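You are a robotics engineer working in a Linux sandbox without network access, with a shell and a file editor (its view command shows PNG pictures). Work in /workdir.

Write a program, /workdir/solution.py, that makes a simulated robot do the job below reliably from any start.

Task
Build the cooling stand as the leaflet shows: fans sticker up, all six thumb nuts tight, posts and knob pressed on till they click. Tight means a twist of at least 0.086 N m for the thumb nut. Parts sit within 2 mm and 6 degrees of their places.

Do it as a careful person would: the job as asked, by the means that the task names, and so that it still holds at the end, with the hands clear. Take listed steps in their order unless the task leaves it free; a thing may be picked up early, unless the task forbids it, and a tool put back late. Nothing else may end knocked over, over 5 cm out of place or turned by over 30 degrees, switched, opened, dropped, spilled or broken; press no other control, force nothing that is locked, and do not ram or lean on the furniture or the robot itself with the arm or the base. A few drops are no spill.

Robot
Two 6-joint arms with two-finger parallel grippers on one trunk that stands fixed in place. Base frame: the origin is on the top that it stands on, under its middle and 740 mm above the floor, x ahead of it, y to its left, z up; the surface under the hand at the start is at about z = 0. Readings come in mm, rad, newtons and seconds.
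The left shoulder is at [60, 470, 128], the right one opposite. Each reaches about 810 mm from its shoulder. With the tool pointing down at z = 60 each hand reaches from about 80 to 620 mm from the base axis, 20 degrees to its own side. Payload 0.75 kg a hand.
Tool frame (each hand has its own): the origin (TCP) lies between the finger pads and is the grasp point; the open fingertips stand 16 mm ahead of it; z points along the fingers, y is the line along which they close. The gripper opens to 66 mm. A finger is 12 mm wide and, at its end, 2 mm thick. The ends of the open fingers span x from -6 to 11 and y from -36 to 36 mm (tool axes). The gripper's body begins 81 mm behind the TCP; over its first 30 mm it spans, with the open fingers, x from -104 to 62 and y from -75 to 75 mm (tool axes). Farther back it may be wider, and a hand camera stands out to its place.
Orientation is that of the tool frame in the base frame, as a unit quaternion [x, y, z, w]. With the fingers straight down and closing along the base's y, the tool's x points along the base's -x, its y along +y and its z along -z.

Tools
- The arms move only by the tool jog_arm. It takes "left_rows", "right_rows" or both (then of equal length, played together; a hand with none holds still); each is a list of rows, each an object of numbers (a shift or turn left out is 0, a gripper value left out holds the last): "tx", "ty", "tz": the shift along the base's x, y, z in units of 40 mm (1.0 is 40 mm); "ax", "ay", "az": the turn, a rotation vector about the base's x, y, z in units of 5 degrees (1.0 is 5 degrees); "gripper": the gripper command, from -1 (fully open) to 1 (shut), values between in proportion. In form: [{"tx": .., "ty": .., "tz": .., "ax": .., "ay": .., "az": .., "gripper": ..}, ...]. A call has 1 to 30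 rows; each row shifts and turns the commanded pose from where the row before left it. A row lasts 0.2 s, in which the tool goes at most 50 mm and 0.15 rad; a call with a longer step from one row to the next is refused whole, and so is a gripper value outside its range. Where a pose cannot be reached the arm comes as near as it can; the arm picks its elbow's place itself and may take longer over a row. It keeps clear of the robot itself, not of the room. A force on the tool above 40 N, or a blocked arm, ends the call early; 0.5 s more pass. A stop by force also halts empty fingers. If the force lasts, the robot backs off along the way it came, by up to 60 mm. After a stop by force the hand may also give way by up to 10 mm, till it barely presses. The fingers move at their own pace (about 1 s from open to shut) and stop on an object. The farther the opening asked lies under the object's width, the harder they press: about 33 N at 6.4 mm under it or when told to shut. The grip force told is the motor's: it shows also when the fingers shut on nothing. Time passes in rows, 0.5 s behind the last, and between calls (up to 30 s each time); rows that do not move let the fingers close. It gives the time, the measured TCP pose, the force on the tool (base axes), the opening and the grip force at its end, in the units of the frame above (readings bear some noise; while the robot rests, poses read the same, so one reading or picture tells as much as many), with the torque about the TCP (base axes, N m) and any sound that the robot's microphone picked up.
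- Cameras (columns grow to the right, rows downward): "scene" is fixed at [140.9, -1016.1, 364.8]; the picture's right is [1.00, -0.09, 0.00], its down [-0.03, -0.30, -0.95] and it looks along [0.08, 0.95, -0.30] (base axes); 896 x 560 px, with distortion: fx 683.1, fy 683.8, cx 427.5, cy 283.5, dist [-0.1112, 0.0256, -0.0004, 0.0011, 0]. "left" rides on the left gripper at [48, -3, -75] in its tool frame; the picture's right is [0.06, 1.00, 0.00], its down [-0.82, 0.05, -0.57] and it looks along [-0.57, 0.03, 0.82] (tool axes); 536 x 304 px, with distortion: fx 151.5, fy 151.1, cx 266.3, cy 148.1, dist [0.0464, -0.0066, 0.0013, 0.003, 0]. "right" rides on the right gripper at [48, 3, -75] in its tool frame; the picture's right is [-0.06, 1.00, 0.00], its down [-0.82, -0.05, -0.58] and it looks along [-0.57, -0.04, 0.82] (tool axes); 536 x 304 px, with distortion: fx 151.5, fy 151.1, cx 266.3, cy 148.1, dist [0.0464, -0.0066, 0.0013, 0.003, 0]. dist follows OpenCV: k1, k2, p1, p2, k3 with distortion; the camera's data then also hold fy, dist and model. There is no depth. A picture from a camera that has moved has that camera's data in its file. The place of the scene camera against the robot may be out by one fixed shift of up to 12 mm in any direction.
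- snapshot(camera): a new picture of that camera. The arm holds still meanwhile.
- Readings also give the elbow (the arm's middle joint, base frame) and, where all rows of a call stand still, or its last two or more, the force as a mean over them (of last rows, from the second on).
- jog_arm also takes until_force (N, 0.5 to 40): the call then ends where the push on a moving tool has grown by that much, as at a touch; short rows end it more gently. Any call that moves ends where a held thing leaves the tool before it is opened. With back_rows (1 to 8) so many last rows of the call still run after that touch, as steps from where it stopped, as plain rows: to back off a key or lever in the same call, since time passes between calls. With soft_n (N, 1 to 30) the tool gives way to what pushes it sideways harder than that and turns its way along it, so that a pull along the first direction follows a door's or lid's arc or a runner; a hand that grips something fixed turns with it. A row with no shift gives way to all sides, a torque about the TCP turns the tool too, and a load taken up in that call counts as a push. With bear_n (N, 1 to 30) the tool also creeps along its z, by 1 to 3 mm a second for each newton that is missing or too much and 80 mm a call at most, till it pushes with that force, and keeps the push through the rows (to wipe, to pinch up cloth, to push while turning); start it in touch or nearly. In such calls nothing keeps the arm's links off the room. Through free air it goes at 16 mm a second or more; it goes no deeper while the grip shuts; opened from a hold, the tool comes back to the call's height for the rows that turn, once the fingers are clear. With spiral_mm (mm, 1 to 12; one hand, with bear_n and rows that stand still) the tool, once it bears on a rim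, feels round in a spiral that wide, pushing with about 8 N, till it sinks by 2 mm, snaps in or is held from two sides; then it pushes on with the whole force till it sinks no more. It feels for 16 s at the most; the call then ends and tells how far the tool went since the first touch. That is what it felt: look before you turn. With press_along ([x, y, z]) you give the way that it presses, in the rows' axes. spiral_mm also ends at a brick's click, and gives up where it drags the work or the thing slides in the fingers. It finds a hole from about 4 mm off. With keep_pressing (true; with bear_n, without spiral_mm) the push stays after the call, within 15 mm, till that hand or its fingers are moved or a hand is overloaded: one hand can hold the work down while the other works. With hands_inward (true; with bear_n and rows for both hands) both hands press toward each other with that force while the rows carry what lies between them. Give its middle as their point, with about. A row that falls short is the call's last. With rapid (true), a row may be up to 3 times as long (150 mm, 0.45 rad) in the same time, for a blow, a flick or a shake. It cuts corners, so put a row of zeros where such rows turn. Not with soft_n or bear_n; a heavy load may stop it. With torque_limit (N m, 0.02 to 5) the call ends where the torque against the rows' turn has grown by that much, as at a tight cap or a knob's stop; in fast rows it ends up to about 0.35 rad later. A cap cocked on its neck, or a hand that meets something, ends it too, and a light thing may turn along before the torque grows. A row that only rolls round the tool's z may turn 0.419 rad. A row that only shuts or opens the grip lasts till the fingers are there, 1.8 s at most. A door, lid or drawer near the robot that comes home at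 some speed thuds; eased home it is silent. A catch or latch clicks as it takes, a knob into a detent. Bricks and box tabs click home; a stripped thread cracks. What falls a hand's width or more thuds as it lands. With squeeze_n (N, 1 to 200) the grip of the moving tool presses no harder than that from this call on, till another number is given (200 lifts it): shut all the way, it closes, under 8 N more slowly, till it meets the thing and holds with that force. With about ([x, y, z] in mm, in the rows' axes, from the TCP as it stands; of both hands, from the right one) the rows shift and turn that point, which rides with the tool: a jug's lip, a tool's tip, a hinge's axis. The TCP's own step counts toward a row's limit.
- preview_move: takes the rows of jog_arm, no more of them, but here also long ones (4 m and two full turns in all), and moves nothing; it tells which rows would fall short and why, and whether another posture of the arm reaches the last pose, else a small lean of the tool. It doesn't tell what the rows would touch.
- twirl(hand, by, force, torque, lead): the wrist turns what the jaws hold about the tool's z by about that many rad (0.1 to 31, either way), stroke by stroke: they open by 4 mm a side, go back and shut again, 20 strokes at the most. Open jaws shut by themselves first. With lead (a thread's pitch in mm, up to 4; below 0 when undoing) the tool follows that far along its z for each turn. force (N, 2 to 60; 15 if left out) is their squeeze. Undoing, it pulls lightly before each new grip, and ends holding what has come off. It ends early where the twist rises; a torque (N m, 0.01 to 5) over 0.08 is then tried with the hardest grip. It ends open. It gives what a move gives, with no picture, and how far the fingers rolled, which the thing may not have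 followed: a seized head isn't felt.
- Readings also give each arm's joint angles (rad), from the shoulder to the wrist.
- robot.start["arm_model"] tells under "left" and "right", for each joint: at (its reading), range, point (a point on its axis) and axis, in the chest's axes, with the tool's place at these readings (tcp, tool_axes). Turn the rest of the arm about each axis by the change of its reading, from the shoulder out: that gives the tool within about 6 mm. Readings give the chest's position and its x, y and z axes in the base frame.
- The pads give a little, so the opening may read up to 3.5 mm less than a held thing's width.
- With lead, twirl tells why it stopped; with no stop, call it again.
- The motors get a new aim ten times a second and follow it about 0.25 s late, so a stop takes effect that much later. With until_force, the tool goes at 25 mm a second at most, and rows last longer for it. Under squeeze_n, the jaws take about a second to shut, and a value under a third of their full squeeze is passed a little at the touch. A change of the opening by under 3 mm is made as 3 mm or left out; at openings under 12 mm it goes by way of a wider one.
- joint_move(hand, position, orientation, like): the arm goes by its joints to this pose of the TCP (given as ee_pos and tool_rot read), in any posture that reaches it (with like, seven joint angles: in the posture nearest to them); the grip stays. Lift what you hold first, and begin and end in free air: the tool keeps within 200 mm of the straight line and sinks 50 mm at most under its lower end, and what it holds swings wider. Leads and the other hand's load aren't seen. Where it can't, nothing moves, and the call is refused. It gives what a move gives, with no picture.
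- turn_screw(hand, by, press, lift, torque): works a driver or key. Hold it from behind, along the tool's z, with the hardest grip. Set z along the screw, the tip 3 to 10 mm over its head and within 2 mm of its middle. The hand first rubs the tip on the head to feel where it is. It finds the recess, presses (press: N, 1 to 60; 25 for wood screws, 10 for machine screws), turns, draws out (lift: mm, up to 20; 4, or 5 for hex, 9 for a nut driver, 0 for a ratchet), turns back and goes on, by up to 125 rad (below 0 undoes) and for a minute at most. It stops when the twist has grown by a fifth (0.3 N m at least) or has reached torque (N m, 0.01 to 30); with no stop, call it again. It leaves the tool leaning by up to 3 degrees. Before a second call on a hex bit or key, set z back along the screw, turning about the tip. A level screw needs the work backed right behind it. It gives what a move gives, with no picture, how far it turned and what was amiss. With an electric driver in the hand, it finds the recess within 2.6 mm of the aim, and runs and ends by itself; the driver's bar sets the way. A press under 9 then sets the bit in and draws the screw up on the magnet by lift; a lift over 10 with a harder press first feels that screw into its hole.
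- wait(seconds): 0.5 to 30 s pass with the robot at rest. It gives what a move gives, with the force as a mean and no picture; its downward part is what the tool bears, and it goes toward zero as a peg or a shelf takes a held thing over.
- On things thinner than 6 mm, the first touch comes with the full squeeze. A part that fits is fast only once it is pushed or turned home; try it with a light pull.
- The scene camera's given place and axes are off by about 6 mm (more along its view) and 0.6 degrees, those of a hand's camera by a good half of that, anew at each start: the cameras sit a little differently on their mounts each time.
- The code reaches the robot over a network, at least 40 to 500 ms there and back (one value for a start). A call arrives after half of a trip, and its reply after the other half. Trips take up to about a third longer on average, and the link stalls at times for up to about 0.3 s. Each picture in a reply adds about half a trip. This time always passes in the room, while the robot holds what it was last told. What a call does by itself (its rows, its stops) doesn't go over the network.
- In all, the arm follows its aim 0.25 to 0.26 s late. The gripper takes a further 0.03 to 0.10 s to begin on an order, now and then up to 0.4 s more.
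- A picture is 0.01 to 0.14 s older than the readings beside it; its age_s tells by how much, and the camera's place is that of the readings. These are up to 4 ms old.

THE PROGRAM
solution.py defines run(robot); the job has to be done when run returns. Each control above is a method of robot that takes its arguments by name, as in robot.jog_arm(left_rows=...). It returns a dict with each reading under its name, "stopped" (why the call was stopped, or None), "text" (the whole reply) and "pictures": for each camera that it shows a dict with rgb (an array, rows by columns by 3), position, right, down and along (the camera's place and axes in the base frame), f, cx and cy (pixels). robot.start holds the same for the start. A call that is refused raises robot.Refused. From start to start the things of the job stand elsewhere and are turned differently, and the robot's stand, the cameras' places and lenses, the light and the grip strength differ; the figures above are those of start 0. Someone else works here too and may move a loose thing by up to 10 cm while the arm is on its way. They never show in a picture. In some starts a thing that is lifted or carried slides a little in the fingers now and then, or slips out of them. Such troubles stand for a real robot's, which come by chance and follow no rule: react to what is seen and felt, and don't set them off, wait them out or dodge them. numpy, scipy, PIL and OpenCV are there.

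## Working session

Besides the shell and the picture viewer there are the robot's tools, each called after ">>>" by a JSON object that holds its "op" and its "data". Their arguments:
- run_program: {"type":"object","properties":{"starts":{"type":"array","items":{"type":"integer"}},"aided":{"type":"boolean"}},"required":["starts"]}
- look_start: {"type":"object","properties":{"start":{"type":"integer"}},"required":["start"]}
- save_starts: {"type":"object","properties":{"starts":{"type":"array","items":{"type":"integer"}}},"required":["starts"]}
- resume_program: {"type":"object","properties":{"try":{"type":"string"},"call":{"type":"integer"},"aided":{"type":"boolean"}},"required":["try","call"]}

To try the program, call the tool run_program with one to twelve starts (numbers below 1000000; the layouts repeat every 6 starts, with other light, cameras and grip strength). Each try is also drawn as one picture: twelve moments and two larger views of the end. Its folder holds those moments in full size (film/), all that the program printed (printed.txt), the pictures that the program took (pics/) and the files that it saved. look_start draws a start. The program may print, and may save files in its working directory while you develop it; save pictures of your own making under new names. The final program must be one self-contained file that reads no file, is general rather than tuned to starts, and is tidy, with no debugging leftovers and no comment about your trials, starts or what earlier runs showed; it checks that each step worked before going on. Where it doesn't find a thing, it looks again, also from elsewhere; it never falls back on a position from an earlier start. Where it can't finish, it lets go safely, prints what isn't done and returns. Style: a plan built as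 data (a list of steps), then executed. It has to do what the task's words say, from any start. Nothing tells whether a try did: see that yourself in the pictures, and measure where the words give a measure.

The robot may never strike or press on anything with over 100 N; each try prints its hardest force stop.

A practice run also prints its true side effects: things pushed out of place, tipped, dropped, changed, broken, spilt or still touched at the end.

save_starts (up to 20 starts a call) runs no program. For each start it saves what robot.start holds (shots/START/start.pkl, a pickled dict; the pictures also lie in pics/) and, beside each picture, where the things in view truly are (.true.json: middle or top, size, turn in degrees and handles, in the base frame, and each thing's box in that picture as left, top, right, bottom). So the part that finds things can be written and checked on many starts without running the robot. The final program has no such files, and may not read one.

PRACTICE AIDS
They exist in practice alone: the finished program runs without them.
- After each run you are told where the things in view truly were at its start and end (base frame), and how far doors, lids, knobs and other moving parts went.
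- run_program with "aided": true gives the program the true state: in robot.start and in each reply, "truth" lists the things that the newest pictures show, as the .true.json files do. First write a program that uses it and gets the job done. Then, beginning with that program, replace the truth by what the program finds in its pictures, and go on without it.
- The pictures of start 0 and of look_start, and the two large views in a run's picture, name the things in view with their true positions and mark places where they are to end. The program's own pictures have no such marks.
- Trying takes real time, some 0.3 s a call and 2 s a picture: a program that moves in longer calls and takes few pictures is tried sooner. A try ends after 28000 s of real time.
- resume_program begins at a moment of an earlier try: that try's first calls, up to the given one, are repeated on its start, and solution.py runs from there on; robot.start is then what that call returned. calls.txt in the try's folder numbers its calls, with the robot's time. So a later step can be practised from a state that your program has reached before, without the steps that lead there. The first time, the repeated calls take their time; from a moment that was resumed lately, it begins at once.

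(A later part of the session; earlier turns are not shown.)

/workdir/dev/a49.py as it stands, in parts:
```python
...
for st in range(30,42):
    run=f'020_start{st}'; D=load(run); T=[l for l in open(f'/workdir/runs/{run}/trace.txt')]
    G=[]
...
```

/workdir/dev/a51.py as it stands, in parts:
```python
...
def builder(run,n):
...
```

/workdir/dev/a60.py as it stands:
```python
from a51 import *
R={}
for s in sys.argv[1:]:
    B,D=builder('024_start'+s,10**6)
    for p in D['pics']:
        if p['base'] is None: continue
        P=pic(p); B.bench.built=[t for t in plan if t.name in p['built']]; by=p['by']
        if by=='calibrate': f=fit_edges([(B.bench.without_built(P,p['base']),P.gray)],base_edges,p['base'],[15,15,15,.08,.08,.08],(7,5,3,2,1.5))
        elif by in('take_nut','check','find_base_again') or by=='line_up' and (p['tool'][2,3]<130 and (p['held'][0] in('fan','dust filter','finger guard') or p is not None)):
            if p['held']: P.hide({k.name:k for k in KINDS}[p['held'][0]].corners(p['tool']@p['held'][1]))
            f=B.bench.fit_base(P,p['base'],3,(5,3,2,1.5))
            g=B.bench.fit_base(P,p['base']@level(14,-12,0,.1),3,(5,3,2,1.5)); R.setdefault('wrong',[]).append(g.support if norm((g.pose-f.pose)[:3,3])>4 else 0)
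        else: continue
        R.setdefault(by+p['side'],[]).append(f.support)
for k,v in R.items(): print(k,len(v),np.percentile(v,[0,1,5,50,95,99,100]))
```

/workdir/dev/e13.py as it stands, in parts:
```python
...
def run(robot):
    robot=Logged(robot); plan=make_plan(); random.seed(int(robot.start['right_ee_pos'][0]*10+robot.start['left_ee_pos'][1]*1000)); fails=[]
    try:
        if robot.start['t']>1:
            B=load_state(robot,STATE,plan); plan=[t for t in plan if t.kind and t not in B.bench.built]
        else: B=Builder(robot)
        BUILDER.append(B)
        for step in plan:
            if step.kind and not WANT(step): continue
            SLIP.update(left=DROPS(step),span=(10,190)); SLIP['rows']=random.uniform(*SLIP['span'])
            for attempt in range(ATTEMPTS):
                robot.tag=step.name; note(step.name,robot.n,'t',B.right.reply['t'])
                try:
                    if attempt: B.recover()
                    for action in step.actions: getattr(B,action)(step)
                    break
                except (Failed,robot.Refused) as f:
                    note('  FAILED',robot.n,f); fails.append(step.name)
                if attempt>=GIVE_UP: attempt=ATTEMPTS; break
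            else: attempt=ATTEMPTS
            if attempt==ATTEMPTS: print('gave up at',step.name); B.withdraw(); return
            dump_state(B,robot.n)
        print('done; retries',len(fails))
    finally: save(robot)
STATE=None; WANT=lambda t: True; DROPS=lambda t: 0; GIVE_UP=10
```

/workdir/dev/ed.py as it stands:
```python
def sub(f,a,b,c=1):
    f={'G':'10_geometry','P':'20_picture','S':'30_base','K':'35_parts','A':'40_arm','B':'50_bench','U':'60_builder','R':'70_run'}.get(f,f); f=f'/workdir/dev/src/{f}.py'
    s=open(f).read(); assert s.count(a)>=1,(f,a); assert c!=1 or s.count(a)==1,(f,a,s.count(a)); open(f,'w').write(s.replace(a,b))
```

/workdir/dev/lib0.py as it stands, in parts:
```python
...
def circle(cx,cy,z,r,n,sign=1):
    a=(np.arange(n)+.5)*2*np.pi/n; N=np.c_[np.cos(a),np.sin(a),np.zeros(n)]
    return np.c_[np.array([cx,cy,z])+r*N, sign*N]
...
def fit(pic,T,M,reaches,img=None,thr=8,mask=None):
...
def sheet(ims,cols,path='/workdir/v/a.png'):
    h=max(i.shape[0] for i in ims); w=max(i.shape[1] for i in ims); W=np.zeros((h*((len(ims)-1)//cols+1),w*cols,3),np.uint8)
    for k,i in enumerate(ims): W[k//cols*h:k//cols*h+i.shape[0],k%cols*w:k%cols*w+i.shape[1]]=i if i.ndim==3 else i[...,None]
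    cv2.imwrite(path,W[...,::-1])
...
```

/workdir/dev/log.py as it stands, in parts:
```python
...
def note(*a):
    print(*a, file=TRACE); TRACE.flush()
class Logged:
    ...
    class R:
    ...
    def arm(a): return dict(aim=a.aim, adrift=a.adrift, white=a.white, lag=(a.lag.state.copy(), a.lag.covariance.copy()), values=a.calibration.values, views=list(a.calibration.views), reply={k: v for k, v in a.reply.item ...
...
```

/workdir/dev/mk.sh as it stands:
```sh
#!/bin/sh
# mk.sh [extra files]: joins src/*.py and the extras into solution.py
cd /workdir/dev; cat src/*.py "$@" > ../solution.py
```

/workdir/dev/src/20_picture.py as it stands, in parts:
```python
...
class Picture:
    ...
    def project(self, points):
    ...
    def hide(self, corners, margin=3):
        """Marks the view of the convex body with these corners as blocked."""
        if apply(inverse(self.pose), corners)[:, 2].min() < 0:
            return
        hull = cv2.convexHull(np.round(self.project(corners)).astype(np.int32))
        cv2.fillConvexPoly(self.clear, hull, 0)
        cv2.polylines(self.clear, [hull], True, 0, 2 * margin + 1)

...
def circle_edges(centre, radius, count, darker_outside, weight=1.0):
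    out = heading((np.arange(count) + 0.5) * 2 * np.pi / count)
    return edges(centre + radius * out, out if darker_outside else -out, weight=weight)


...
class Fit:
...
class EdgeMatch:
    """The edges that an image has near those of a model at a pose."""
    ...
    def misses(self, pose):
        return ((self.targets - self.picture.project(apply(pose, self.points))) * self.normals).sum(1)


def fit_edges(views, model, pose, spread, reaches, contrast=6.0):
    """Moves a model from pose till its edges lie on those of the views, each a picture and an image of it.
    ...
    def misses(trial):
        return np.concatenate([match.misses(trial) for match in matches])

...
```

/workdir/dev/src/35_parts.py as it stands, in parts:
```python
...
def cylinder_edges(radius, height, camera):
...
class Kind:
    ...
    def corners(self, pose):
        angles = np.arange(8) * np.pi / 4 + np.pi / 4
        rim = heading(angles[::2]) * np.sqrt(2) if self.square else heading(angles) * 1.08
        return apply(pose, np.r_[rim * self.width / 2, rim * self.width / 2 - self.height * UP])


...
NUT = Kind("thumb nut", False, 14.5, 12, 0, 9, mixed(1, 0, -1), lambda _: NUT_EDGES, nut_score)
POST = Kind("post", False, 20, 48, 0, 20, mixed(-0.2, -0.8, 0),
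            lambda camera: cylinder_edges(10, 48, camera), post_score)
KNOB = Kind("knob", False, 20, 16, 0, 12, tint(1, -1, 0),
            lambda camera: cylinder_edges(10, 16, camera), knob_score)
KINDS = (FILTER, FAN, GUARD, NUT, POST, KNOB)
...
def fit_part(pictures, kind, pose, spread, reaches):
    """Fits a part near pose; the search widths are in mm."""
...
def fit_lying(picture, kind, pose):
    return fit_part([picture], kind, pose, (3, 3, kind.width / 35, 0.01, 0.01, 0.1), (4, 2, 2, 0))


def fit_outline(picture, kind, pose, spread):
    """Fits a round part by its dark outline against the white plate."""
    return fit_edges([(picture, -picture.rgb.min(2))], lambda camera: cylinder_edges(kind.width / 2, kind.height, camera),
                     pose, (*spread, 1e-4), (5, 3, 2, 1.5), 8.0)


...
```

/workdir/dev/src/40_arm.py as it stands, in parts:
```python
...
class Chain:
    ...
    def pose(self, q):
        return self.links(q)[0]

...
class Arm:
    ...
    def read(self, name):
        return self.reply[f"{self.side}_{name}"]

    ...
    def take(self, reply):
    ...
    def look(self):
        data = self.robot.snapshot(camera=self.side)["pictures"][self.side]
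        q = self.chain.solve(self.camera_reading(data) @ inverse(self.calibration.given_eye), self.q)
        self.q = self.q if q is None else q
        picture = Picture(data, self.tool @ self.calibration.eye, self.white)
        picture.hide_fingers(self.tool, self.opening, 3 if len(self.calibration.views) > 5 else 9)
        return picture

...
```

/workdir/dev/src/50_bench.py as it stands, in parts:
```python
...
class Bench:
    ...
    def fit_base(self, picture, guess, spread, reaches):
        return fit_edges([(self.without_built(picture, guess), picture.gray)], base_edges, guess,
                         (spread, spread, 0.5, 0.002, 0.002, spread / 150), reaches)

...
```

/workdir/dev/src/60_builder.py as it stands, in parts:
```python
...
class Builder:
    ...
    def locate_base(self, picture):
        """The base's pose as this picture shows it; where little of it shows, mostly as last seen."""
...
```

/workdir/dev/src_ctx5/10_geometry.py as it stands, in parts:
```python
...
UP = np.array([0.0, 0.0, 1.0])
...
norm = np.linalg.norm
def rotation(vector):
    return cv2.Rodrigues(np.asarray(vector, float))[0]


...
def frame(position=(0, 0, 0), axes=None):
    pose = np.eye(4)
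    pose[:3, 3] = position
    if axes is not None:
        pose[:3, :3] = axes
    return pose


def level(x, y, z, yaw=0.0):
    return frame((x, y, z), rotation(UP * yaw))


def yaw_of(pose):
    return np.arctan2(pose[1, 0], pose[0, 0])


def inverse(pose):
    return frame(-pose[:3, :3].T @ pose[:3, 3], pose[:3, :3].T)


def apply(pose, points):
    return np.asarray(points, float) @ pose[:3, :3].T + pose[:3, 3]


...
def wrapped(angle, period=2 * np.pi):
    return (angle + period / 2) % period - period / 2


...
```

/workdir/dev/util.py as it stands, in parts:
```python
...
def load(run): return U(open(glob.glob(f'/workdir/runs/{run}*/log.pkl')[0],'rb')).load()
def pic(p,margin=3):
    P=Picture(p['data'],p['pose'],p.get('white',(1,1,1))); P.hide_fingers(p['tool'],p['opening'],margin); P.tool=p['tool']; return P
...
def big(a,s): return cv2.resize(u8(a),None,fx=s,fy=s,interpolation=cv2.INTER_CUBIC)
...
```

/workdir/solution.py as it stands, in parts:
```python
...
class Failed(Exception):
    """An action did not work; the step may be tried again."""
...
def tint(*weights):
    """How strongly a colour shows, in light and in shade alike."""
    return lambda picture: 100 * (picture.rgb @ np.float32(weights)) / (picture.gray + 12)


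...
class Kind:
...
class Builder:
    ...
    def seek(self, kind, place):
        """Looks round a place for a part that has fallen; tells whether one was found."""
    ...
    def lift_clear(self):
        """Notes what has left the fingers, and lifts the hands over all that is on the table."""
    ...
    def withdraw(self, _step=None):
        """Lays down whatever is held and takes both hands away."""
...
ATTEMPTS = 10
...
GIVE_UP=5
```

View /workdir/v/a.png

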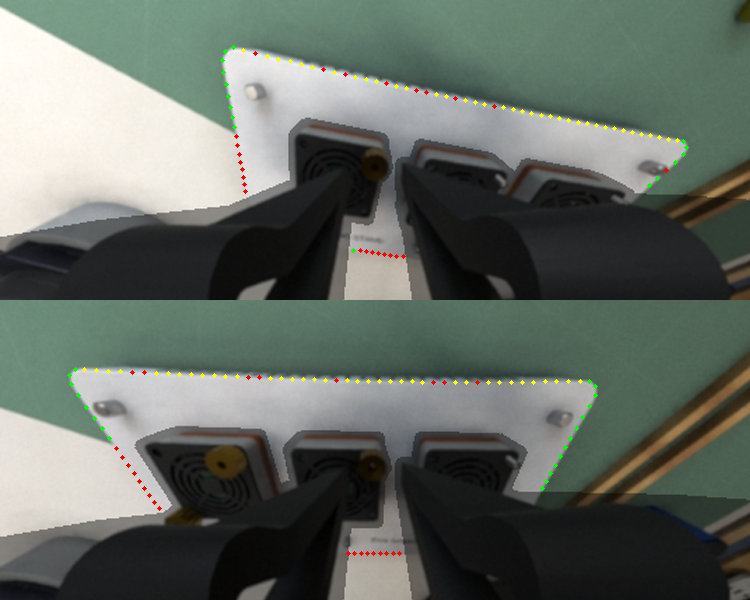

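```bash
cd /workdir/dev; python3 - <<'EOF'
from ed import sub
sub('P','''    matched: float  # the weight of the model's points that lie on edges
    support: float  # their share of the points in view
''','''    matched: float  # how many of the model's points lie on edges
    support: float  # their share of the points in view
''')
sub('P','''    matched = found * (np.abs(misses(pose)) < 0.7)
    return Fit(pose, information, matched.sum(),
               np.count_nonzero(matched) / max(sum(np.count_nonzero(match.seen) for match in matches), 1))
''','''    matched = (found * (np.abs(misses(pose)) < 0.7)).sum()
    return Fit(pose, information, matched, matched / max(sum(match.seen.sum() for match in matches), 1))
''')
EOF
sed -i "s/if by=='calibrate': f=/if by=='calibrate': continue; f=/" a60.py
python3 a60.py 48 50 51 52 54 56 > /tmp/o1 & python3 a60.py 49 53 55 57 58 59 > /tmp/o2; wait; cat /tmp/o1 /tmp/o2; python3 a46.py 024 2>&1 | tail -20 | cut -c1-200
```

```text
wrong 440 [0.   0.   0.   0.06 0.16 0.24 0.31]
line_upright 182 [0.68 0.79 0.92 1.   1.   1.   1.  ]
checkright 114 [0.92 0.93 0.95 1.   1.   1.   1.  ]
find_base_againright 15 [0.96 0.96 0.96 0.99 1.   1.   1.  ]
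take_nutright 129 [0.3  0.36 0.4  0.84 0.99 1.   1.  ]
wrong 422 [0.   0.   0.   0.05 0.14 0.21 0.28]
find_base_againright 11 [0.95 0.95 0.96 0.97 1.   1.   1.  ]
line_upright 179 [0.79 0.8  0.86 0.98 1.   1.   1.  ]
checkright 114 [0.8  0.8  0.81 0.95 1.   1.   1.  ]
take_nutright 118 [0.3  0.31 0.44 0.69 0.9  0.93 0.94]
check 58 finger guard 514 0.99 75 [-0.7   0.35 -1.94  0.   -1.32  0.05]
check 58 finger guard 543 0.96 73 [-0.64 -0.36 -2.09 -0.24 -0.59  0.07]
check 58 finger guard 615 0.93 71 [-0.92  0.2  -1.56 -0.4  -0.9  -0.08]
check 58 thumb nut 751 0.96 46 [ 0.09  0.04 -1.32 -0.23  0.28 -0.  ]
held 58 thumb nut 764 0.26 6 [-0.45  0.07 -0.    0.    0.    0.  ] [1.72 0.76 7.14]
held 58 thumb nut 770 0.38 9 [-0.72  0.14 -0.    0.    0.    0.  ] [1.99 0.83 7.14]
held 58 thumb nut 1037 0.36 9 [-0.43  0.12 -0.    0.    0.    0.  ] [2.53 0.81 7.07]
held 58 thumb nut 1139 0.3 7 [-0.59  0.06 -0.    0.    0.    0.  ] [1.88 0.75 6.74]
check 58 thumb nut 1360 0.9 43 [-0.34 -0.47 -1.67 -0.04  0.09 -0.  ]
check 58 post 1435 0.9 79 [ 0.51 -0.18 -1.97 -0.94 -0.91 -0.  ]
check 58 post 1482 0.98 86 [ 0.41 -0.13 -1.63 -0.16 -1.   -0.  ]
check 59 thumb nut 1017 0.88 42 [ 0.03 -0.01 -1.81 -0.05 -0.09  0.  ]
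check 59 thumb nut 1238 1.0 48 [-0.05  0.22 -1.66 -0.44 -0.29  0.  ]
dust filter taps [ 0 26  6  3  0  0  1] short [-0.5   0.15  0.83] held sup [0.82 0.9  0.92] check sup [0.89 0.92 0.94] dz [-1.72 -0.89  0.23]
fan taps [ 0 26  7  1  1  1] short [-2.94  0.08  1.84] held sup [0.94 0.96 0.99] check sup [0.89 0.94 0.98] dz [-1.31 -0.19  0.81]
finger guard taps [ 0 26  1  3  3  0  0  1  0  1  1] short [-2.66  0.03  1.68] held sup [0.53 0.58 0.82] check sup [0.93 0.96 0.97] dz [-2.55 -1.41 -0.45]
thumb nut taps [ 0 45  5  5  4  3  1  2  3  2  1  1] short [-0.51  0.31  1.83] held sup [0.26 0.42 0.48] check sup [0.77 0.88 1.  ] dz [-3.4  -0.96  1.1 ]
post taps [ 0 18 13  4  3  1  0  0  0  0  0  1] short [-1.88 -0.02  1.77] held sup [0.69 0.83 0.92] check sup [0.86 0.9  0.95] dz [-2.21 -0.26  1.37]
knob taps [0 0 3 1 1 2 2 1] short [-0.36 -0.22 -0.01] held sup [0.43 0.56 0.67] check sup [0.64 0.68 0.77] dz [-0.09  0.81  2.51]
Counter({'ssssssss!B!': 52, 'ssssssss!Bs!B!': 5, 'sssssss!B!': 4, 'sssssss!Bs!B!': 2, 'ssssssss!Bs!Bs!B!': 2, 'ssss!B!': 1, 'sssss!Bsss!B!': 1, 'sssssss!Bs!Bs!B!': 1, 'ssss!Bssss!B!': 1, 'sssssssss!Bs
```

```bash
cd /workdir/dev; python3 - <<'EOF'
from ed import sub
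sub('U','''    def locate_base(self, picture):''','''    def locate_base(self, picture, least_support=0.45):''')
sub('U',"if fit.support < 0.35:","if fit.support < least_support:")
sub('U',"self.locate_base(arm.look())","self.locate_base(arm.look(), 0)")
EOF
cat > a61.py <<'EOF'
from util import *
import re,collections
H=collections.Counter(); R=collections.defaultdict(list)
for d in sorted(glob.glob('/workdir/runs/02[04]_*')):
    run=d.split('/')[-1]; D=load(run); P={p['n']:p for p in D['pics']}
    for e in D['log']:
        if e['r'].get('heard'): H[str(e['r']['heard']),e['where'][3] if len(e['where'])>3 else '']+=1
    step=None; taps=[]
    for l in open(d+'/trace.txt'):
        w=l.split()
        if l[0].isalpha() and not l.startswith('survey'): step=l.split(' t ')[0].rsplit(' ',2)[0]; taps=[]
        v=[float(x) for x in re.findall(r'-?\d+\.?\d*(?:e-?\d+)?',l)]
        if w[0]=='held': held=v; taps=[]
        if w[0]=='tap': taps.append(v)
        if w[0]=='short':
            p=[p for p in D['pics'] if p['n']<taps[0][0]][-1]; T=p['tool'][:3,:3]
            bearing=np.arctan2(p['tool'][1,3]+470,p['tool'][0,3]-60)
            o=np.r_[taps[-1][3:5],0]
            R[step].append((int(run[-2:]),len(taps),*(T.T@o)[:2],*(rotation(-UP*bearing)@o)[:2],held[1],held[3],held[4],held[9],held[10],np.degrees(wrapped(yaw_of(p['tool'])+np.pi-bearing)),held[0]))
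print(H)
pickle.dump(dict(R),open('/tmp/taps.pkl','wb'))
for k,v in R.items():
    A=np.array(v); m=A[A[:,1]>1]; print(k,len(A),'all: tool',A[:,2:4].mean(0),A[:,2:4].std(0),'| later taps',len(m),'tool',m[:,2:4].mean(0),m[:,2:4].std(0),'radial',m[:,4:6].mean(0),m[:,4:6].std(0),'held x,y',A[:,9:11].mean(0))
EOF
python3 a61.py
```

```text
Counter({('snap', 'sink'): 50, ('snap', 'press'): 32})
dust filter 70 all: tool [0.42 0.21] [0.5 0.6] | later taps 18 tool [0.36 0.26] [0.53 0.62] radial [-0.55  0.2 ] [0.39 0.6 ] held x,y [1.41 0.2 ]
fan 66 all: tool [0.29 0.22] [0.49 0.64] | later taps 19 tool [0.33 0.23] [0.63 0.73] radial [-0.56  0.1 ] [0.56 0.67] held x,y [1.49 0.19]
finger guard 65 all: tool [-0.11  0.21] [0.55 0.62] | later taps 22 tool [-0.45  0.37] [0.5  0.61] radial [0.17 0.43] [0.42 0.75] held x,y [1.33 0.2 ]
thumb nut 125 all: tool [-0.1   0.26] [0.75 0.5 ] | later taps 43 tool [-0.32  0.34] [0.92 0.61] radial [0.23 0.41] [0.89 0.65] held x,y [0.96 0.19]
post 67 all: tool [1.28 0.16] [0.48 0.48] | later taps 41 tool [1.37 0.14] [0.46 0.54] radial [-1.33  0.19] [0.46 0.64] held x,y [2.64 0.26]
knob 15 all: tool [1.54 0.52] [0.31 0.48] | later taps 15 tool [1.54 0.52] [0.31 0.48] radial [-1.2   0.96] [0.49 0.6 ] held x,y [2.41 0.24]
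```

```bash
cd /workdir/dev; cat > a62.py <<'EOF'
from util import *
K={k.name:k for k in KINDS}; out=[]
for run,tags in (('024_start58',('thumb nut 2','thumb nut 4','post 1','knob 1')),('024_start54',('thumb nut 3','thumb nut 6','post 2','knob 1'))):
    D=load(run)
    for tag in tags:
        p=[p for p in D['pics'] if p['tag']==tag and p['by']=='line_up'][0]; P=pic(p); kind=K[p['held'][0]]; pose=p['tool']@p['held'][1]
        f=fit_outline(P,kind,pose,(3,.3,.05,.003,.05 if kind is POST else .003)); model=lambda c: cylinder_edges(kind.width/2,kind.height,c)
        m=EdgeMatch(P,-P.rgb.min(2),model,f.pose,2); miss=m.misses(f.pose); c=np.round(P.project(apply(pose,(0,0,-kind.height/4)))); h=32; s=4
        im=big(P.rgb[int(c[1])-h:int(c[1])+h,int(c[0])-h:int(c[0])+h]*1.3,s)
        for (u,v),se,st,e in zip((P.project(apply(f.pose,m.points))-c+h+.5)*s,m.seen,m.strength,miss):
            if se>0: cv2.circle(im,(int(u),int(v)),1,(0,255,0) if st>8 and abs(e)<.7 else (255,255,0) if st>8 else (255,0,0),-1)
        out.append(im)
sheet(out,4)
EOF
python3 a62.py
```

```text
(no output)
```

View /workdir/v/a.png

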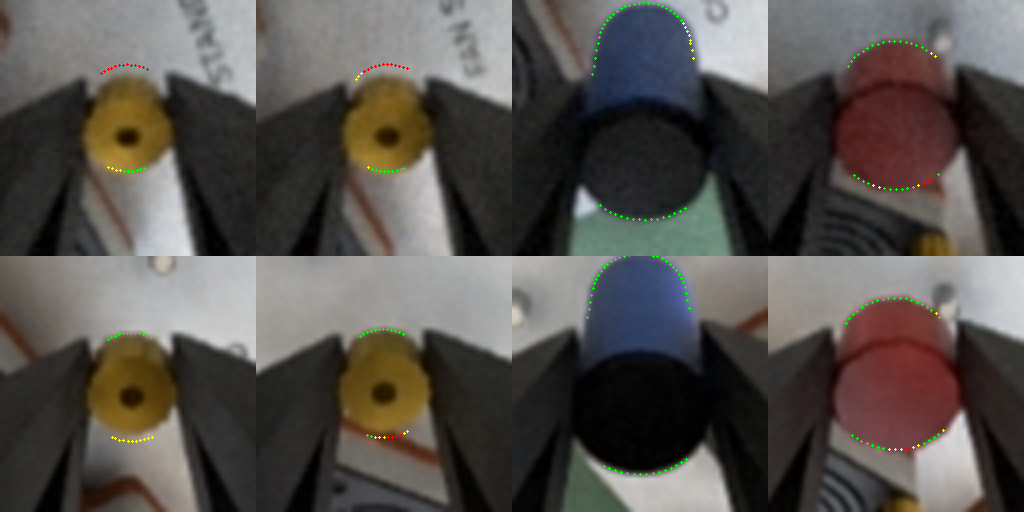

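```bash
cd /workdir/dev; cat > a63.py <<'EOF'
from a51 import *
K={k.name:k for k in KINDS}; out=[]
for d in sorted(glob.glob('/workdir/runs/02[04]_*')):
    run=d.split('/')[-1]; B,D=builder(run,10**6); a=B.right; L={e['n']:e for e in D['log']}; step=None
    for l in open(d+'/trace.txt'):
        w=l.split()
        if l[0].isalpha() and not l.startswith('survey'): step=l.split(' t ')[0].rsplit(' ',1)[0]
        if w[0]=='short' and step[:-2] in('thumb nut','post','knob'):
            n=int(w[1]); st=[t for t in plan if t.name==step][0]; p1,p2=[p for p in D['pics'] if p['n']<n][-2:]
            a.take(L[n]['r']); T=a.tool; P=pic(p2); P.hide(st.kind.corners(p2['tool']@p2['held'][1])); B.bench.built=[t for t in plan if t.name in p2['built']]
            f=B.bench.fit_base(P,p2['base'],3,(5,3,2,1.5)); pin=apply(f.pose,st.seat)
            pin[2]=apply(T@p2['held'][1],(0,0,-st.kind.height+st.play/2))[2]
            out.append(dict(run=run,kind=st.kind.name,p=p1,used=p2['held'][1],pin=apply(inverse(T),pin),depth=st.kind.height-st.play/2))
            out[-1]['p']={k:v for k,v in p1.items() if k!='truth'}
pickle.dump(out,open('/tmp/held.pkl','wb')); print(len(out))
EOF
python3 a63.py; cat > a64.py <<'EOF'
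from util import *
K={k.name:k for k in KINDS}; H=pickle.load(open('/tmp/held.pkl','rb'))
def ev(name,kind,fn):
    E=[];Su=[]
    for h in H:
        if h['kind']!=kind.name: continue
        p=h['p']; P=pic(p); pose,s=fn(P,p['tool']@p['held'][1],h); E.append((apply(inverse(p['tool'])@pose,(0,0,-h['depth']))-h['pin'])[:2]); Su.append(s)
    E=np.array(E); m=np.median(E,0); print(f'{name:22}',len(E),'bias',m,'std',E.std(0),'p90',np.percentile(abs(E-m),90,axis=0),'max',abs(E-m).max(0),'sup',np.percentile(Su,[0,10,50]))
def F(f): return f.pose,f.support
if __name__=='__main__':
  for kind in (NUT,POST,KNOB):
    print(kind.name)
    ev('nominal',kind,lambda P,T,h:(T,0)); ev('used',kind,lambda P,T,h:(h['p']['tool']@h['used'],0))
  for z in (.05,1): ev(f'nut edges z{z}',NUT,lambda P,T,h:F(fit_part([P],NUT,T,(3,.3,z,.003,.003,0),(4.5,3.3,2,1.3,0))))
  ev('hole gray',NUT,lambda P,T,h:F(fit_edges([(P,P.rgb[...,0])],lambda c:circle_edges(np.zeros(3),1.85,16,False),T,(3,.3,.05,.003,.003,1e-4),(5,3,2,1.5),8)))
EOF
python3 a64.py
```

```text
207
thumb nut
nominal                125 bias [0.44 0.14] std [0.55 0.52] p90 [0.83 0.95] max [1.95 1.46] sup [0. 0. 0.]
used                   125 bias [-0.19  0.16] std [0.81 0.53] p90 [1.22 0.92] max [2.04 1.45] sup [0. 0. 0.]
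post
nominal                67 bias [0.58 0.21] std [0.63 0.45] p90 [1.1  0.66] max [1.95 1.15] sup [0. 0. 0.]
used                   67 bias [0.88 0.24] std [0.5  0.44] p90 [0.8  0.74] max [1.15 1.12] sup [0. 0. 0.]
knob
nominal                15 bias [0.13 0.19] std [0.26 0.37] p90 [0.44 0.69] max [0.65 0.74] sup [0. 0. 0.]
used                   15 bias [1.08 0.22] std [0.38 0.37] p90 [0.7  0.65] max [0.79 0.79] sup [0. 0. 0.]
nut edges z0.05        125 bias [0.43 0.15] std [0.64 0.49] p90 [1.13 0.83] max [1.84 1.45] sup [0.19 0.42 0.73]
nut edges z1           125 bias [0.3  0.14] std [0.63 0.49] p90 [1.09 0.84] max [1.87 1.46] sup [0.19 0.43 0.74]
hole gray              125 bias [0.21 0.12] std [0.62 0.5 ] p90 [1.05 0.83] max [1.75 1.42] sup [0.   0.56 1.  ]
```

```bash
cd /workdir/dev; cat > a65.py <<'EOF'
from a64 import *
hole=lambda c:circle_edges(np.zeros(3),1.85,16,False)
def est(P,T,im,model,c=8,sp=3): return fit_edges([(P,im)],model,T,(sp,.3,.05,.003,.003,1e-4),(5,3,2,1.5),c)
both=lambda c:np.vstack([circle_edges(np.zeros(3),1.85,16,False),circle_edges(np.zeros(3),7.25,32,True)])
for name,imf,model in (('hole R',lambda P:P.rgb[...,0],hole),('hole gray',lambda P:P.gray,hole),('hole R-B',lambda P:P.rgb[...,0]-P.rgb[...,2],hole),('both R-B',lambda P:P.rgb[...,0]-P.rgb[...,2],both),('both R-.6B',lambda P:P.rgb[...,0]-.6*P.rgb[...,2],both)):
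    ev(name,NUT,lambda P,T,h:F(est(P,T,imf(P),model,4)))
    R=[]
    for h in H:
        if h['kind']==NUT.name:
            p=h['p']; P=pic(p); T=p['tool']@p['held'][1]; f=est(P,T,imf(P),model,4); g=[est(P,T@frame((d,0,0)),imf(P),model,4) for d in(-3,3)]
            R.append((f.support,max(norm((x.pose-f.pose)[:3,3]) for x in g),(inverse(T)@f.pose)[0,3],h))
    print('   same from 3mm off',np.mean([r[1]<.5 for r in R]).round(2),'shift',np.percentile([r[2] for r in R],[0,10,50,90,100]))
    if name=='hole R': low=sorted(R,key=lambda r:r[0])[:8]
out=[]
for s,_,_,h in low:
    p=h['p']; P=pic(p); T=p['tool']@p['held'][1]; c=np.round(P.project(T[:3,3])); hh=24; s=5
    im=big(P.rgb[int(c[1])-hh:int(c[1])+hh,int(c[0])-hh:int(c[0])+hh]*1.3,s)
    for u,v in (P.project(apply(T,both(0)[:,:3]))-c+hh+.5)*s: cv2.circle(im,(int(u),int(v)),1,(0,255,0),-1)
    out.append(cv2.putText(im,h['run'][-2:],(5,18),0,.6,(255,255,0),1))
sheet(out,4)
EOF
python3 a65.py
```

```text
hole R                 125 bias [0.21 0.13] std [0.61 0.5 ] p90 [1.07 0.83] max [1.75 1.4 ] sup [0.   0.69 1.  ]
   same from 3mm off 0.54 shift [-1.37 -0.41  0.13  0.7   1.16]
hole gray              125 bias [0.2  0.12] std [0.62 0.5 ] p90 [1.11 0.86] max [1.76 1.44] sup [0.   0.62 1.  ]
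   same from 3mm off 0.44 shift [-1.36 -0.42  0.15  0.7   1.45]
hole R-B               125 bias [0.24 0.17] std [0.65 0.5 ] p90 [1.09 0.81] max [1.81 1.58] sup [0.   0.5  0.88]
   same from 3mm off 0.7 shift [-1.16 -0.47  0.13  0.69  1.35]
both R-B               125 bias [0.42 0.13] std [0.65 0.49] p90 [1.14 0.82] max [1.79 1.5 ] sup [0.19 0.41 0.73]
   same from 3mm off 0.09 shift [-1.57 -0.67 -0.07  0.61  1.04]
both R-.6B             125 bias [0.25 0.16] std [0.69 0.49] p90 [1.2  0.81] max [1.89 1.39] sup [0.11 0.4  0.64]
   same from 3mm off 0.22 shift [-2.21 -0.7   0.06  0.67  1.18]
```

View /workdir/v/a.png

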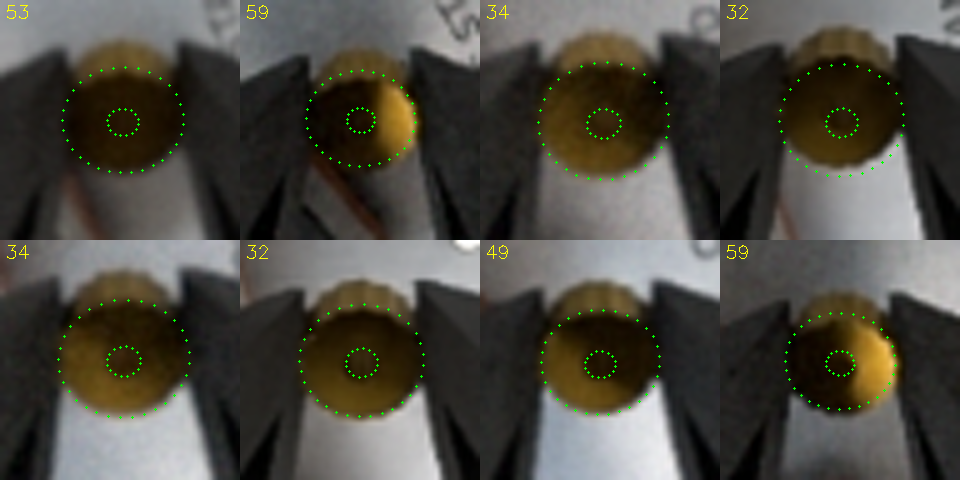

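```bash
cd /workdir/dev; cat > a66.py <<'EOF'
from a64 import *
def outl(kind,r,hh,top=0,sp=3):
    def fn(P,T,h):
        f=fit_edges([(P,-P.rgb.min(2))],lambda c:cylinder_edges(r,hh,c),T@frame((0,0,-top)),(sp,.3,.05,.003,.05 if kind is POST else .003,1e-4),(5,3,2,1.5),8.)
        return f.pose@frame((0,0,top)),f.support
    return fn
for r,hh in ((7.25,12),(7.25,9),(7.25,8),(7.25,7),(7,8),(7,9)): ev(f'nut {r} {hh}',NUT,outl(NUT,r,hh))
for r,hh in ((10,48),(9.7,48),(10,46),(9.7,46),(10,44)): ev(f'post {r} {hh}',POST,outl(POST,r,hh))
for r,hh in ((10,16),(10,14),(10,13),(9.5,16),(9.5,14)): ev(f'knob {r} {hh}',KNOB,outl(KNOB,r,hh))
EOF
python3 a66.py
```

```text
nut 7.25 12            125 bias [-0.19  0.16] std [0.81 0.53] p90 [1.22 0.92] max [2.04 1.45] sup [0.3  0.42 0.48]
nut 7.25 9             125 bias [0.15 0.16] std [0.6  0.53] p90 [0.98 0.89] max [1.9  1.49] sup [0.5  0.63 0.96]
nut 7.25 8             125 bias [0.47 0.19] std [0.63 0.51] p90 [1.13 0.89] max [2.45 1.48] sup [0.5  0.71 1.  ]
nut 7.25 7             125 bias [0.87 0.2 ] std [0.66 0.5 ] p90 [1.02 0.86] max [2.91 1.53] sup [0.5  0.58 0.84]
nut 7 8                125 bias [0.72 0.18] std [0.65 0.5 ] p90 [1.04 0.86] max [2.46 1.53] sup [0.48 0.52 0.75]
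nut 7 9                125 bias [0.3  0.18] std [0.63 0.5 ] p90 [1.12 0.84] max [2.   1.48] sup [0.5 0.7 1. ]
post 10 48             67 bias [0.88 0.24] std [0.5  0.44] p90 [0.8  0.74] max [1.15 1.12] sup [0.69 0.83 0.92]
post 9.7 48            67 bias [1.17 0.28] std [0.5  0.44] p90 [0.8  0.73] max [1.12 1.14] sup [0.67 0.75 0.85]
post 10 46             67 bias [1.36 0.27] std [0.5  0.44] p90 [0.91 0.76] max [1.22 1.16] sup [0.68 0.86 0.96]
post 9.7 46            67 bias [1.7  0.31] std [0.51 0.44] p90 [0.95 0.74] max [1.24 1.2 ] sup [0.72 0.83 0.88]
post 10 44             67 bias [1.86 0.28] std [0.54 0.44] p90 [0.89 0.8 ] max [1.44 1.15] sup [0.67 0.86 0.98]
knob 10 16             15 bias [1.08 0.22] std [0.38 0.37] p90 [0.7  0.65] max [0.79 0.79] sup [0.43 0.57 0.76]
knob 10 14             15 bias [1.69 0.29] std [0.88 0.4 ] p90 [1.74 0.7 ] max [1.92 0.86] sup [0.42 0.45 0.54]
knob 10 13             15 bias [0.53 0.28] std [0.77 0.4 ] p90 [1.23 0.69] max [1.98 0.85] sup [0.37 0.38 0.44]
knob 9.5 16            15 bias [0.1  0.26] std [0.88 0.4 ] p90 [1.44 0.66] max [1.92 0.86] sup [0.35 0.4  0.46]
knob 9.5 14            15 bias [-0.03  0.25] std [0.82 0.38] p90 [0.75 0.66] max [2.75 0.86] sup [0.35 0.39 0.46]
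```

```bash
cd /workdir/dev; sed -i '/^for r,hh/d' a66.py; cat >> a66.py <<'EOF'
for top,hh in ((0,9.5),(.5,9),(1,8.5)): ev(f'nut {top} {hh}',NUT,outl(NUT,7.25,hh,top))
for top,hh in ((1.5,46.5),(2,46),(2,48),(3,46),(0,50)): ev(f'post {top} {hh}',POST,outl(POST,10,hh,top))
for top,hh in ((1.5,14.5),(1.5,16),(0,17),(0,18),(1,17),(2,16)): ev(f'knob {top} {hh}',KNOB,outl(KNOB,10,hh,top))
EOF
python3 a66.py; cat ../runs/02[04]*/trace.txt | awk '/^[a-z]/{k=$1} /^   grip/ && $3==0 && $5>5 {s[k]+=$5;n[k]++} END{for(k in s)print k,s[k]/n[k]}'
```

```text
nut 0 9.5              125 bias [-0.07  0.15] std [0.6  0.54] p90 [0.98 0.93] max [1.68 1.49] sup [0.48 0.52 0.76]
nut 0.5 9              125 bias [-0.08  0.16] std [0.6  0.52] p90 [0.99 0.9 ] max [1.71 1.48] sup [0.5  0.66 1.  ]
nut 1 8.5              125 bias [-0.15  0.16] std [0.62 0.51] p90 [1.03 0.89] max [1.77 1.5 ] sup [0.5 0.7 1. ]
post 1.5 46.5          67 bias [0.8  0.24] std [0.49 0.44] p90 [0.8  0.74] max [1.15 1.13] sup [0.73 0.84 0.92]
post 2 46              67 bias [0.78 0.23] std [0.49 0.44] p90 [0.81 0.73] max [1.15 1.13] sup [0.73 0.84 0.92]
post 2 48              67 bias [0.25 0.22] std [0.51 0.45] p90 [0.83 0.73] max [1.18 1.1 ] sup [0.68 0.79 0.88]
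post 3 46              67 bias [0.47 0.19] std [0.5  0.44] p90 [0.8  0.72] max [1.15 1.09] sup [0.72 0.83 0.9 ]
post 0 50              67 bias [0.4  0.23] std [0.51 0.44] p90 [0.8  0.75] max [1.19 1.09] sup [0.69 0.79 0.89]
knob 1.5 14.5          15 bias [1.05 0.25] std [0.54 0.4 ] p90 [0.76 0.7 ] max [1.58 0.82] sup [0.44 0.46 0.54]
knob 1.5 16            15 bias [0.62 0.21] std [0.37 0.38] p90 [0.61 0.68] max [0.79 0.8 ] sup [0.45 0.5  0.55]
knob 0 17              15 bias [0.74 0.21] std [0.38 0.39] p90 [0.68 0.68] max [0.73 0.85] sup [0.64 0.78 0.89]
knob 0 18              15 bias [0.43 0.22] std [0.38 0.39] p90 [0.59 0.72] max [0.79 0.83] sup [0.64 0.84 0.95]
knob 1 17              15 bias [0.33 0.17] std [0.38 0.37] p90 [0.61 0.64] max [0.79 0.79] sup [0.45 0.57 0.72]
knob 2 16              15 bias [0.44 0.23] std [0.37 0.38] p90 [0.61 0.69] max [0.79 0.83] sup [0.45 0.5  0.55]
survey 29.4381
finger 48.8365
fan 48.8373
thumb 13.654
knob 20.7933
dust 48.8484
post 20.4545
```

```bash
cd /workdir/dev; sed -i '/^for top,hh/d' a66.py; cat >> a66.py <<'EOF'
for r,hh in ((10.5,48),(10.5,46),(11,48),(11,46),(10.25,48)): ev(f'post {r} {hh}',POST,outl(POST,r,hh))
for r,hh in ((10.5,16),(11,16),(10.5,17),(10.5,15),(11,14),(11,15)): ev(f'knob {r} {hh}',KNOB,outl(KNOB,r,hh))
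EOF
python3 a66.py; python3 - <<'EOF'
import json,glob
seen={}
for f in glob.glob('/workdir/shots/*/pics/*.true.json'):
    d=json.load(open(f)); L=d if isinstance(d,list) else d.get('things',[])
    for t in L: seen.setdefault(t['name'],t)
for k,t in seen.items(): print(k,{a:b for a,b in t.items() if a in('size','centre','top')})
from util import *
for run in ('024_start48','024_start59'):
  D=load(run); seen={}
  for p in D['pics']:
    for t in p['truth'] or []:
        if 'post' in t['name'] or 'knob' in t['name']: seen[t['name'],t['centre'][2]]=t
  for k,t in seen.items(): print(k,t.get('size'),t['centre'])
EOF
```

```text
post 10.5 48           67 bias [0.35 0.2 ] std [0.49 0.44] p90 [0.8  0.83] max [1.14 1.09] sup [0.74 0.85 1.  ]
post 10.5 46           67 bias [0.76 0.22] std [0.5  0.44] p90 [0.84 0.84] max [1.2  1.12] sup [0.7  0.84 1.  ]
post 11 48             67 bias [-0.13  0.18] std [0.49 0.46] p90 [0.8  0.82] max [1.09 1.16] sup [0.73 0.8  0.96]
post 11 46             67 bias [0.17 0.21] std [0.5  0.45] p90 [0.83 0.82] max [1.2  1.19] sup [0.74 0.82 0.93]
post 10.25 48          67 bias [0.6  0.22] std [0.49 0.44] p90 [0.8 0.8] max [1.16 1.09] sup [0.76 0.84 0.98]
knob 10.5 16           15 bias [0.64 0.24] std [0.36 0.4 ] p90 [0.53 0.73] max [0.8  0.79] sup [0.54 0.75 0.89]
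knob 11 16             15 bias [0.07 0.24] std [0.37 0.4 ] p90 [0.64 0.71] max [0.73 0.76] sup [0.49 0.52 0.56]
knob 10.5 17           15 bias [0.29 0.23] std [0.35 0.39] p90 [0.54 0.66] max [0.76 0.75] sup [0.53 0.54 0.65]
knob 10.5 15           15 bias [0.88 0.22] std [0.37 0.41] p90 [0.55 0.75] max [0.84 0.82] sup [0.63 0.84 0.94]
knob 11 14             15 bias [0.78 0.16] std [0.38 0.41] p90 [0.74 0.69] max [0.81 0.83] sup [0.49 0.51 0.62]
knob 11 15             15 bias [0.42 0.2 ] std [0.37 0.4 ] p90 [0.65 0.66] max [0.78 0.78] sup [0.49 0.52 0.56]
cooling stand base {'centre': [241.0, -199.0, 31.0], 'size': [290.0, 140.0, 62.0]}
dust filter {'centre': [115.0, -49.0, 4.0], 'size': [50.0, 50.0, 8.0]}
white fan {'centre': [110.0, -134.0, 8.0], 'size': [50.0, 50.0, 15.0]}
finger guard {'centre': [179.0, -389.0, 11.0], 'size': [50.0, 50.0, 3.0]}
thumb nut {'centre': [403.0, -90.0, 6.0], 'size': [15.0, 14.0, 12.0]}
```

```bash
cd /workdir/dev; cat > a67.py <<'EOF'
from util import *
import re,dataclasses
R={}
for s in (48,49,50,52,53,54,55,56,58,59):
    run=f'024_start{s}'; D=load(run); T=open(f'/workdir/runs/{run}/trace.txt').read()
    ag=[np.array([float(x) for x in re.findall(r'-?\d+\.\d*',l)]) for l in T.splitlines() if l.startswith('   again')]
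    hv=[p for p in D['pics'] if p['by']=='hover']
    for p,a in zip(hv,ag):
        for kind,opts in ((POST,((10,48),(10.4,48),(10.7,48),(11,48))),(KNOB,((10,16),(10.25,17),(10.5,16),(10.5,17),(10,18),(11,16)))):
            if p['tag'][:4]==kind.name:
                for r,h in opts:
                    k=dataclasses.replace(kind,edges=lambda c:cylinder_edges(r,h,c)); f=fit_lying(pic(p),k,level(a[1],a[2],h))
                    R.setdefault((kind.name,r,h),[]).append((f.support,f.pose[2,3]-h,*(f.pose[:2,3])))
for k,v in R.items(): A=np.array(v); print(k,len(A),np.percentile(A[:,0],[0,10,50]),'dz',A[:,1].mean().round(2),'far-near',np.abs(A[::2,2:]-A[1::2,2:]).mean(0))
EOF
python3 a67.py
```

```text
('post', 10, 48) 80 [0.52 0.72 0.82] dz 0.19 far-near [0.23 0.15]
('post', 10.4, 48) 80 [0.45 0.68 0.78] dz -0.44 far-near [0.2  0.17]
('post', 10.7, 48) 80 [0.34 0.56 0.69] dz -0.65 far-near [0.21 0.3 ]
('post', 11, 48) 80 [0.32 0.41 0.52] dz -0.42 far-near [0.36 0.61]
('knob', 10, 16) 20 [0.56 0.67 0.82] dz 0.26 far-near [0.58 0.71]
('knob', 10.25, 17) 20 [0.72 0.77 0.85] dz -0.12 far-near [0.47 0.54]
('knob', 10.5, 16) 20 [0.67 0.71 0.84] dz -0.25 far-near [0.47 0.5 ]
('knob', 10.5, 17) 20 [0.54 0.65 0.77] dz -0.35 far-near [0.71 0.67]
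('knob', 10, 18) 20 [0.75 0.76 0.85] dz -0.07 far-near [0.59 0.66]
('knob', 11, 16) 20 [0.4  0.47 0.6 ] dz -0.35 far-near [0.77 0.73]
```

```bash
cd /workdir/dev; python3 - <<'EOF'
from ed import sub
sub('K','''POST = Kind("post", False, 20, 48,''','''POST = Kind("post", False, 21, 48,''')
sub('K','''KNOB = Kind("knob", False, 20, 16, 0, 12, tint(1, -1, 0),
            lambda camera: cylinder_edges(10, 16, camera), knob_score)''','''KNOB = Kind("knob", False, 20.5, 17, 0, 13, tint(1, -1, 0),
            lambda camera: cylinder_edges(10.25, 17, camera), knob_score)''')
sub('K','''    return fit_edges([(picture, -picture.rgb.min(2))], lambda camera: cylinder_edges(kind.width / 2, kind.height, camera),
                     pose, (*spread, 1e-4), (5, 3, 2, 1.5), 8.0)''','''    flank = NUT_HEAD if kind is NUT else kind.height
    return fit_edges([(picture, -picture.rgb.min(2))], lambda camera: cylinder_edges(kind.width / 2, flank, camera),
                     pose, (*spread, 1e-4), (5, 3, 2, 1.5), 8.0)''')
sub('K','''SQUARE_OUTLINE = ''','''NUT_HEAD = 9.0  # the height of its knurled head; below that it is narrower
SQUARE_OUTLINE = ''')
EOF
python3 - <<'EOF'
s=open('/workdir/dev/e13.py').read()
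s=s.replace("if attempt==ATTEMPTS: print('gave up at',step.name); B.withdraw(); return","if attempt==ATTEMPTS:\n                print('gave up at',step.name)\n                if not GO_ON: B.withdraw(); return\n                B.lift_clear(); B.lost=None")
s=s.replace("STATE=None;","GO_ON=False; STATE=None;")
open('/workdir/dev/e13.py','w').write(s)
EOF
cat > c_round.py <<'EOF'
WANT=lambda t: t.name.endswith(' 1') or t.kind is POST or t.name=='thumb nut 2'; DROPS=lambda t: int(bool(t.kind) and not t.kind.square); GIVE_UP=2; GO_ON=True
SURVEY_ONLY=True
_fp=Builder.find_part
def find_part(s,kind):
    if s.lost and s.lost.kind is kind: note('  lost at',s.lost.place)
    if not [p for p in s.bench.loose if p.kind is kind] and not (s.lost and s.lost.kind is kind): raise Failed('none left')
    if s.lost and s.lost.kind is kind:
        ok=s.seek(kind,s.lost.place); s.lost=None
        if not ok: note('  FAILED NOT FOUND')
        if not [p for p in s.bench.loose if p.kind is kind]: raise Failed('none left')
    return _fp(s,kind)
Builder.find_part=find_part
EOF
./mk.sh log.py e13.py c_round.py; python3 -c "import ast;ast.parse(open('../solution.py').read())"
```

```text
(no output)
```

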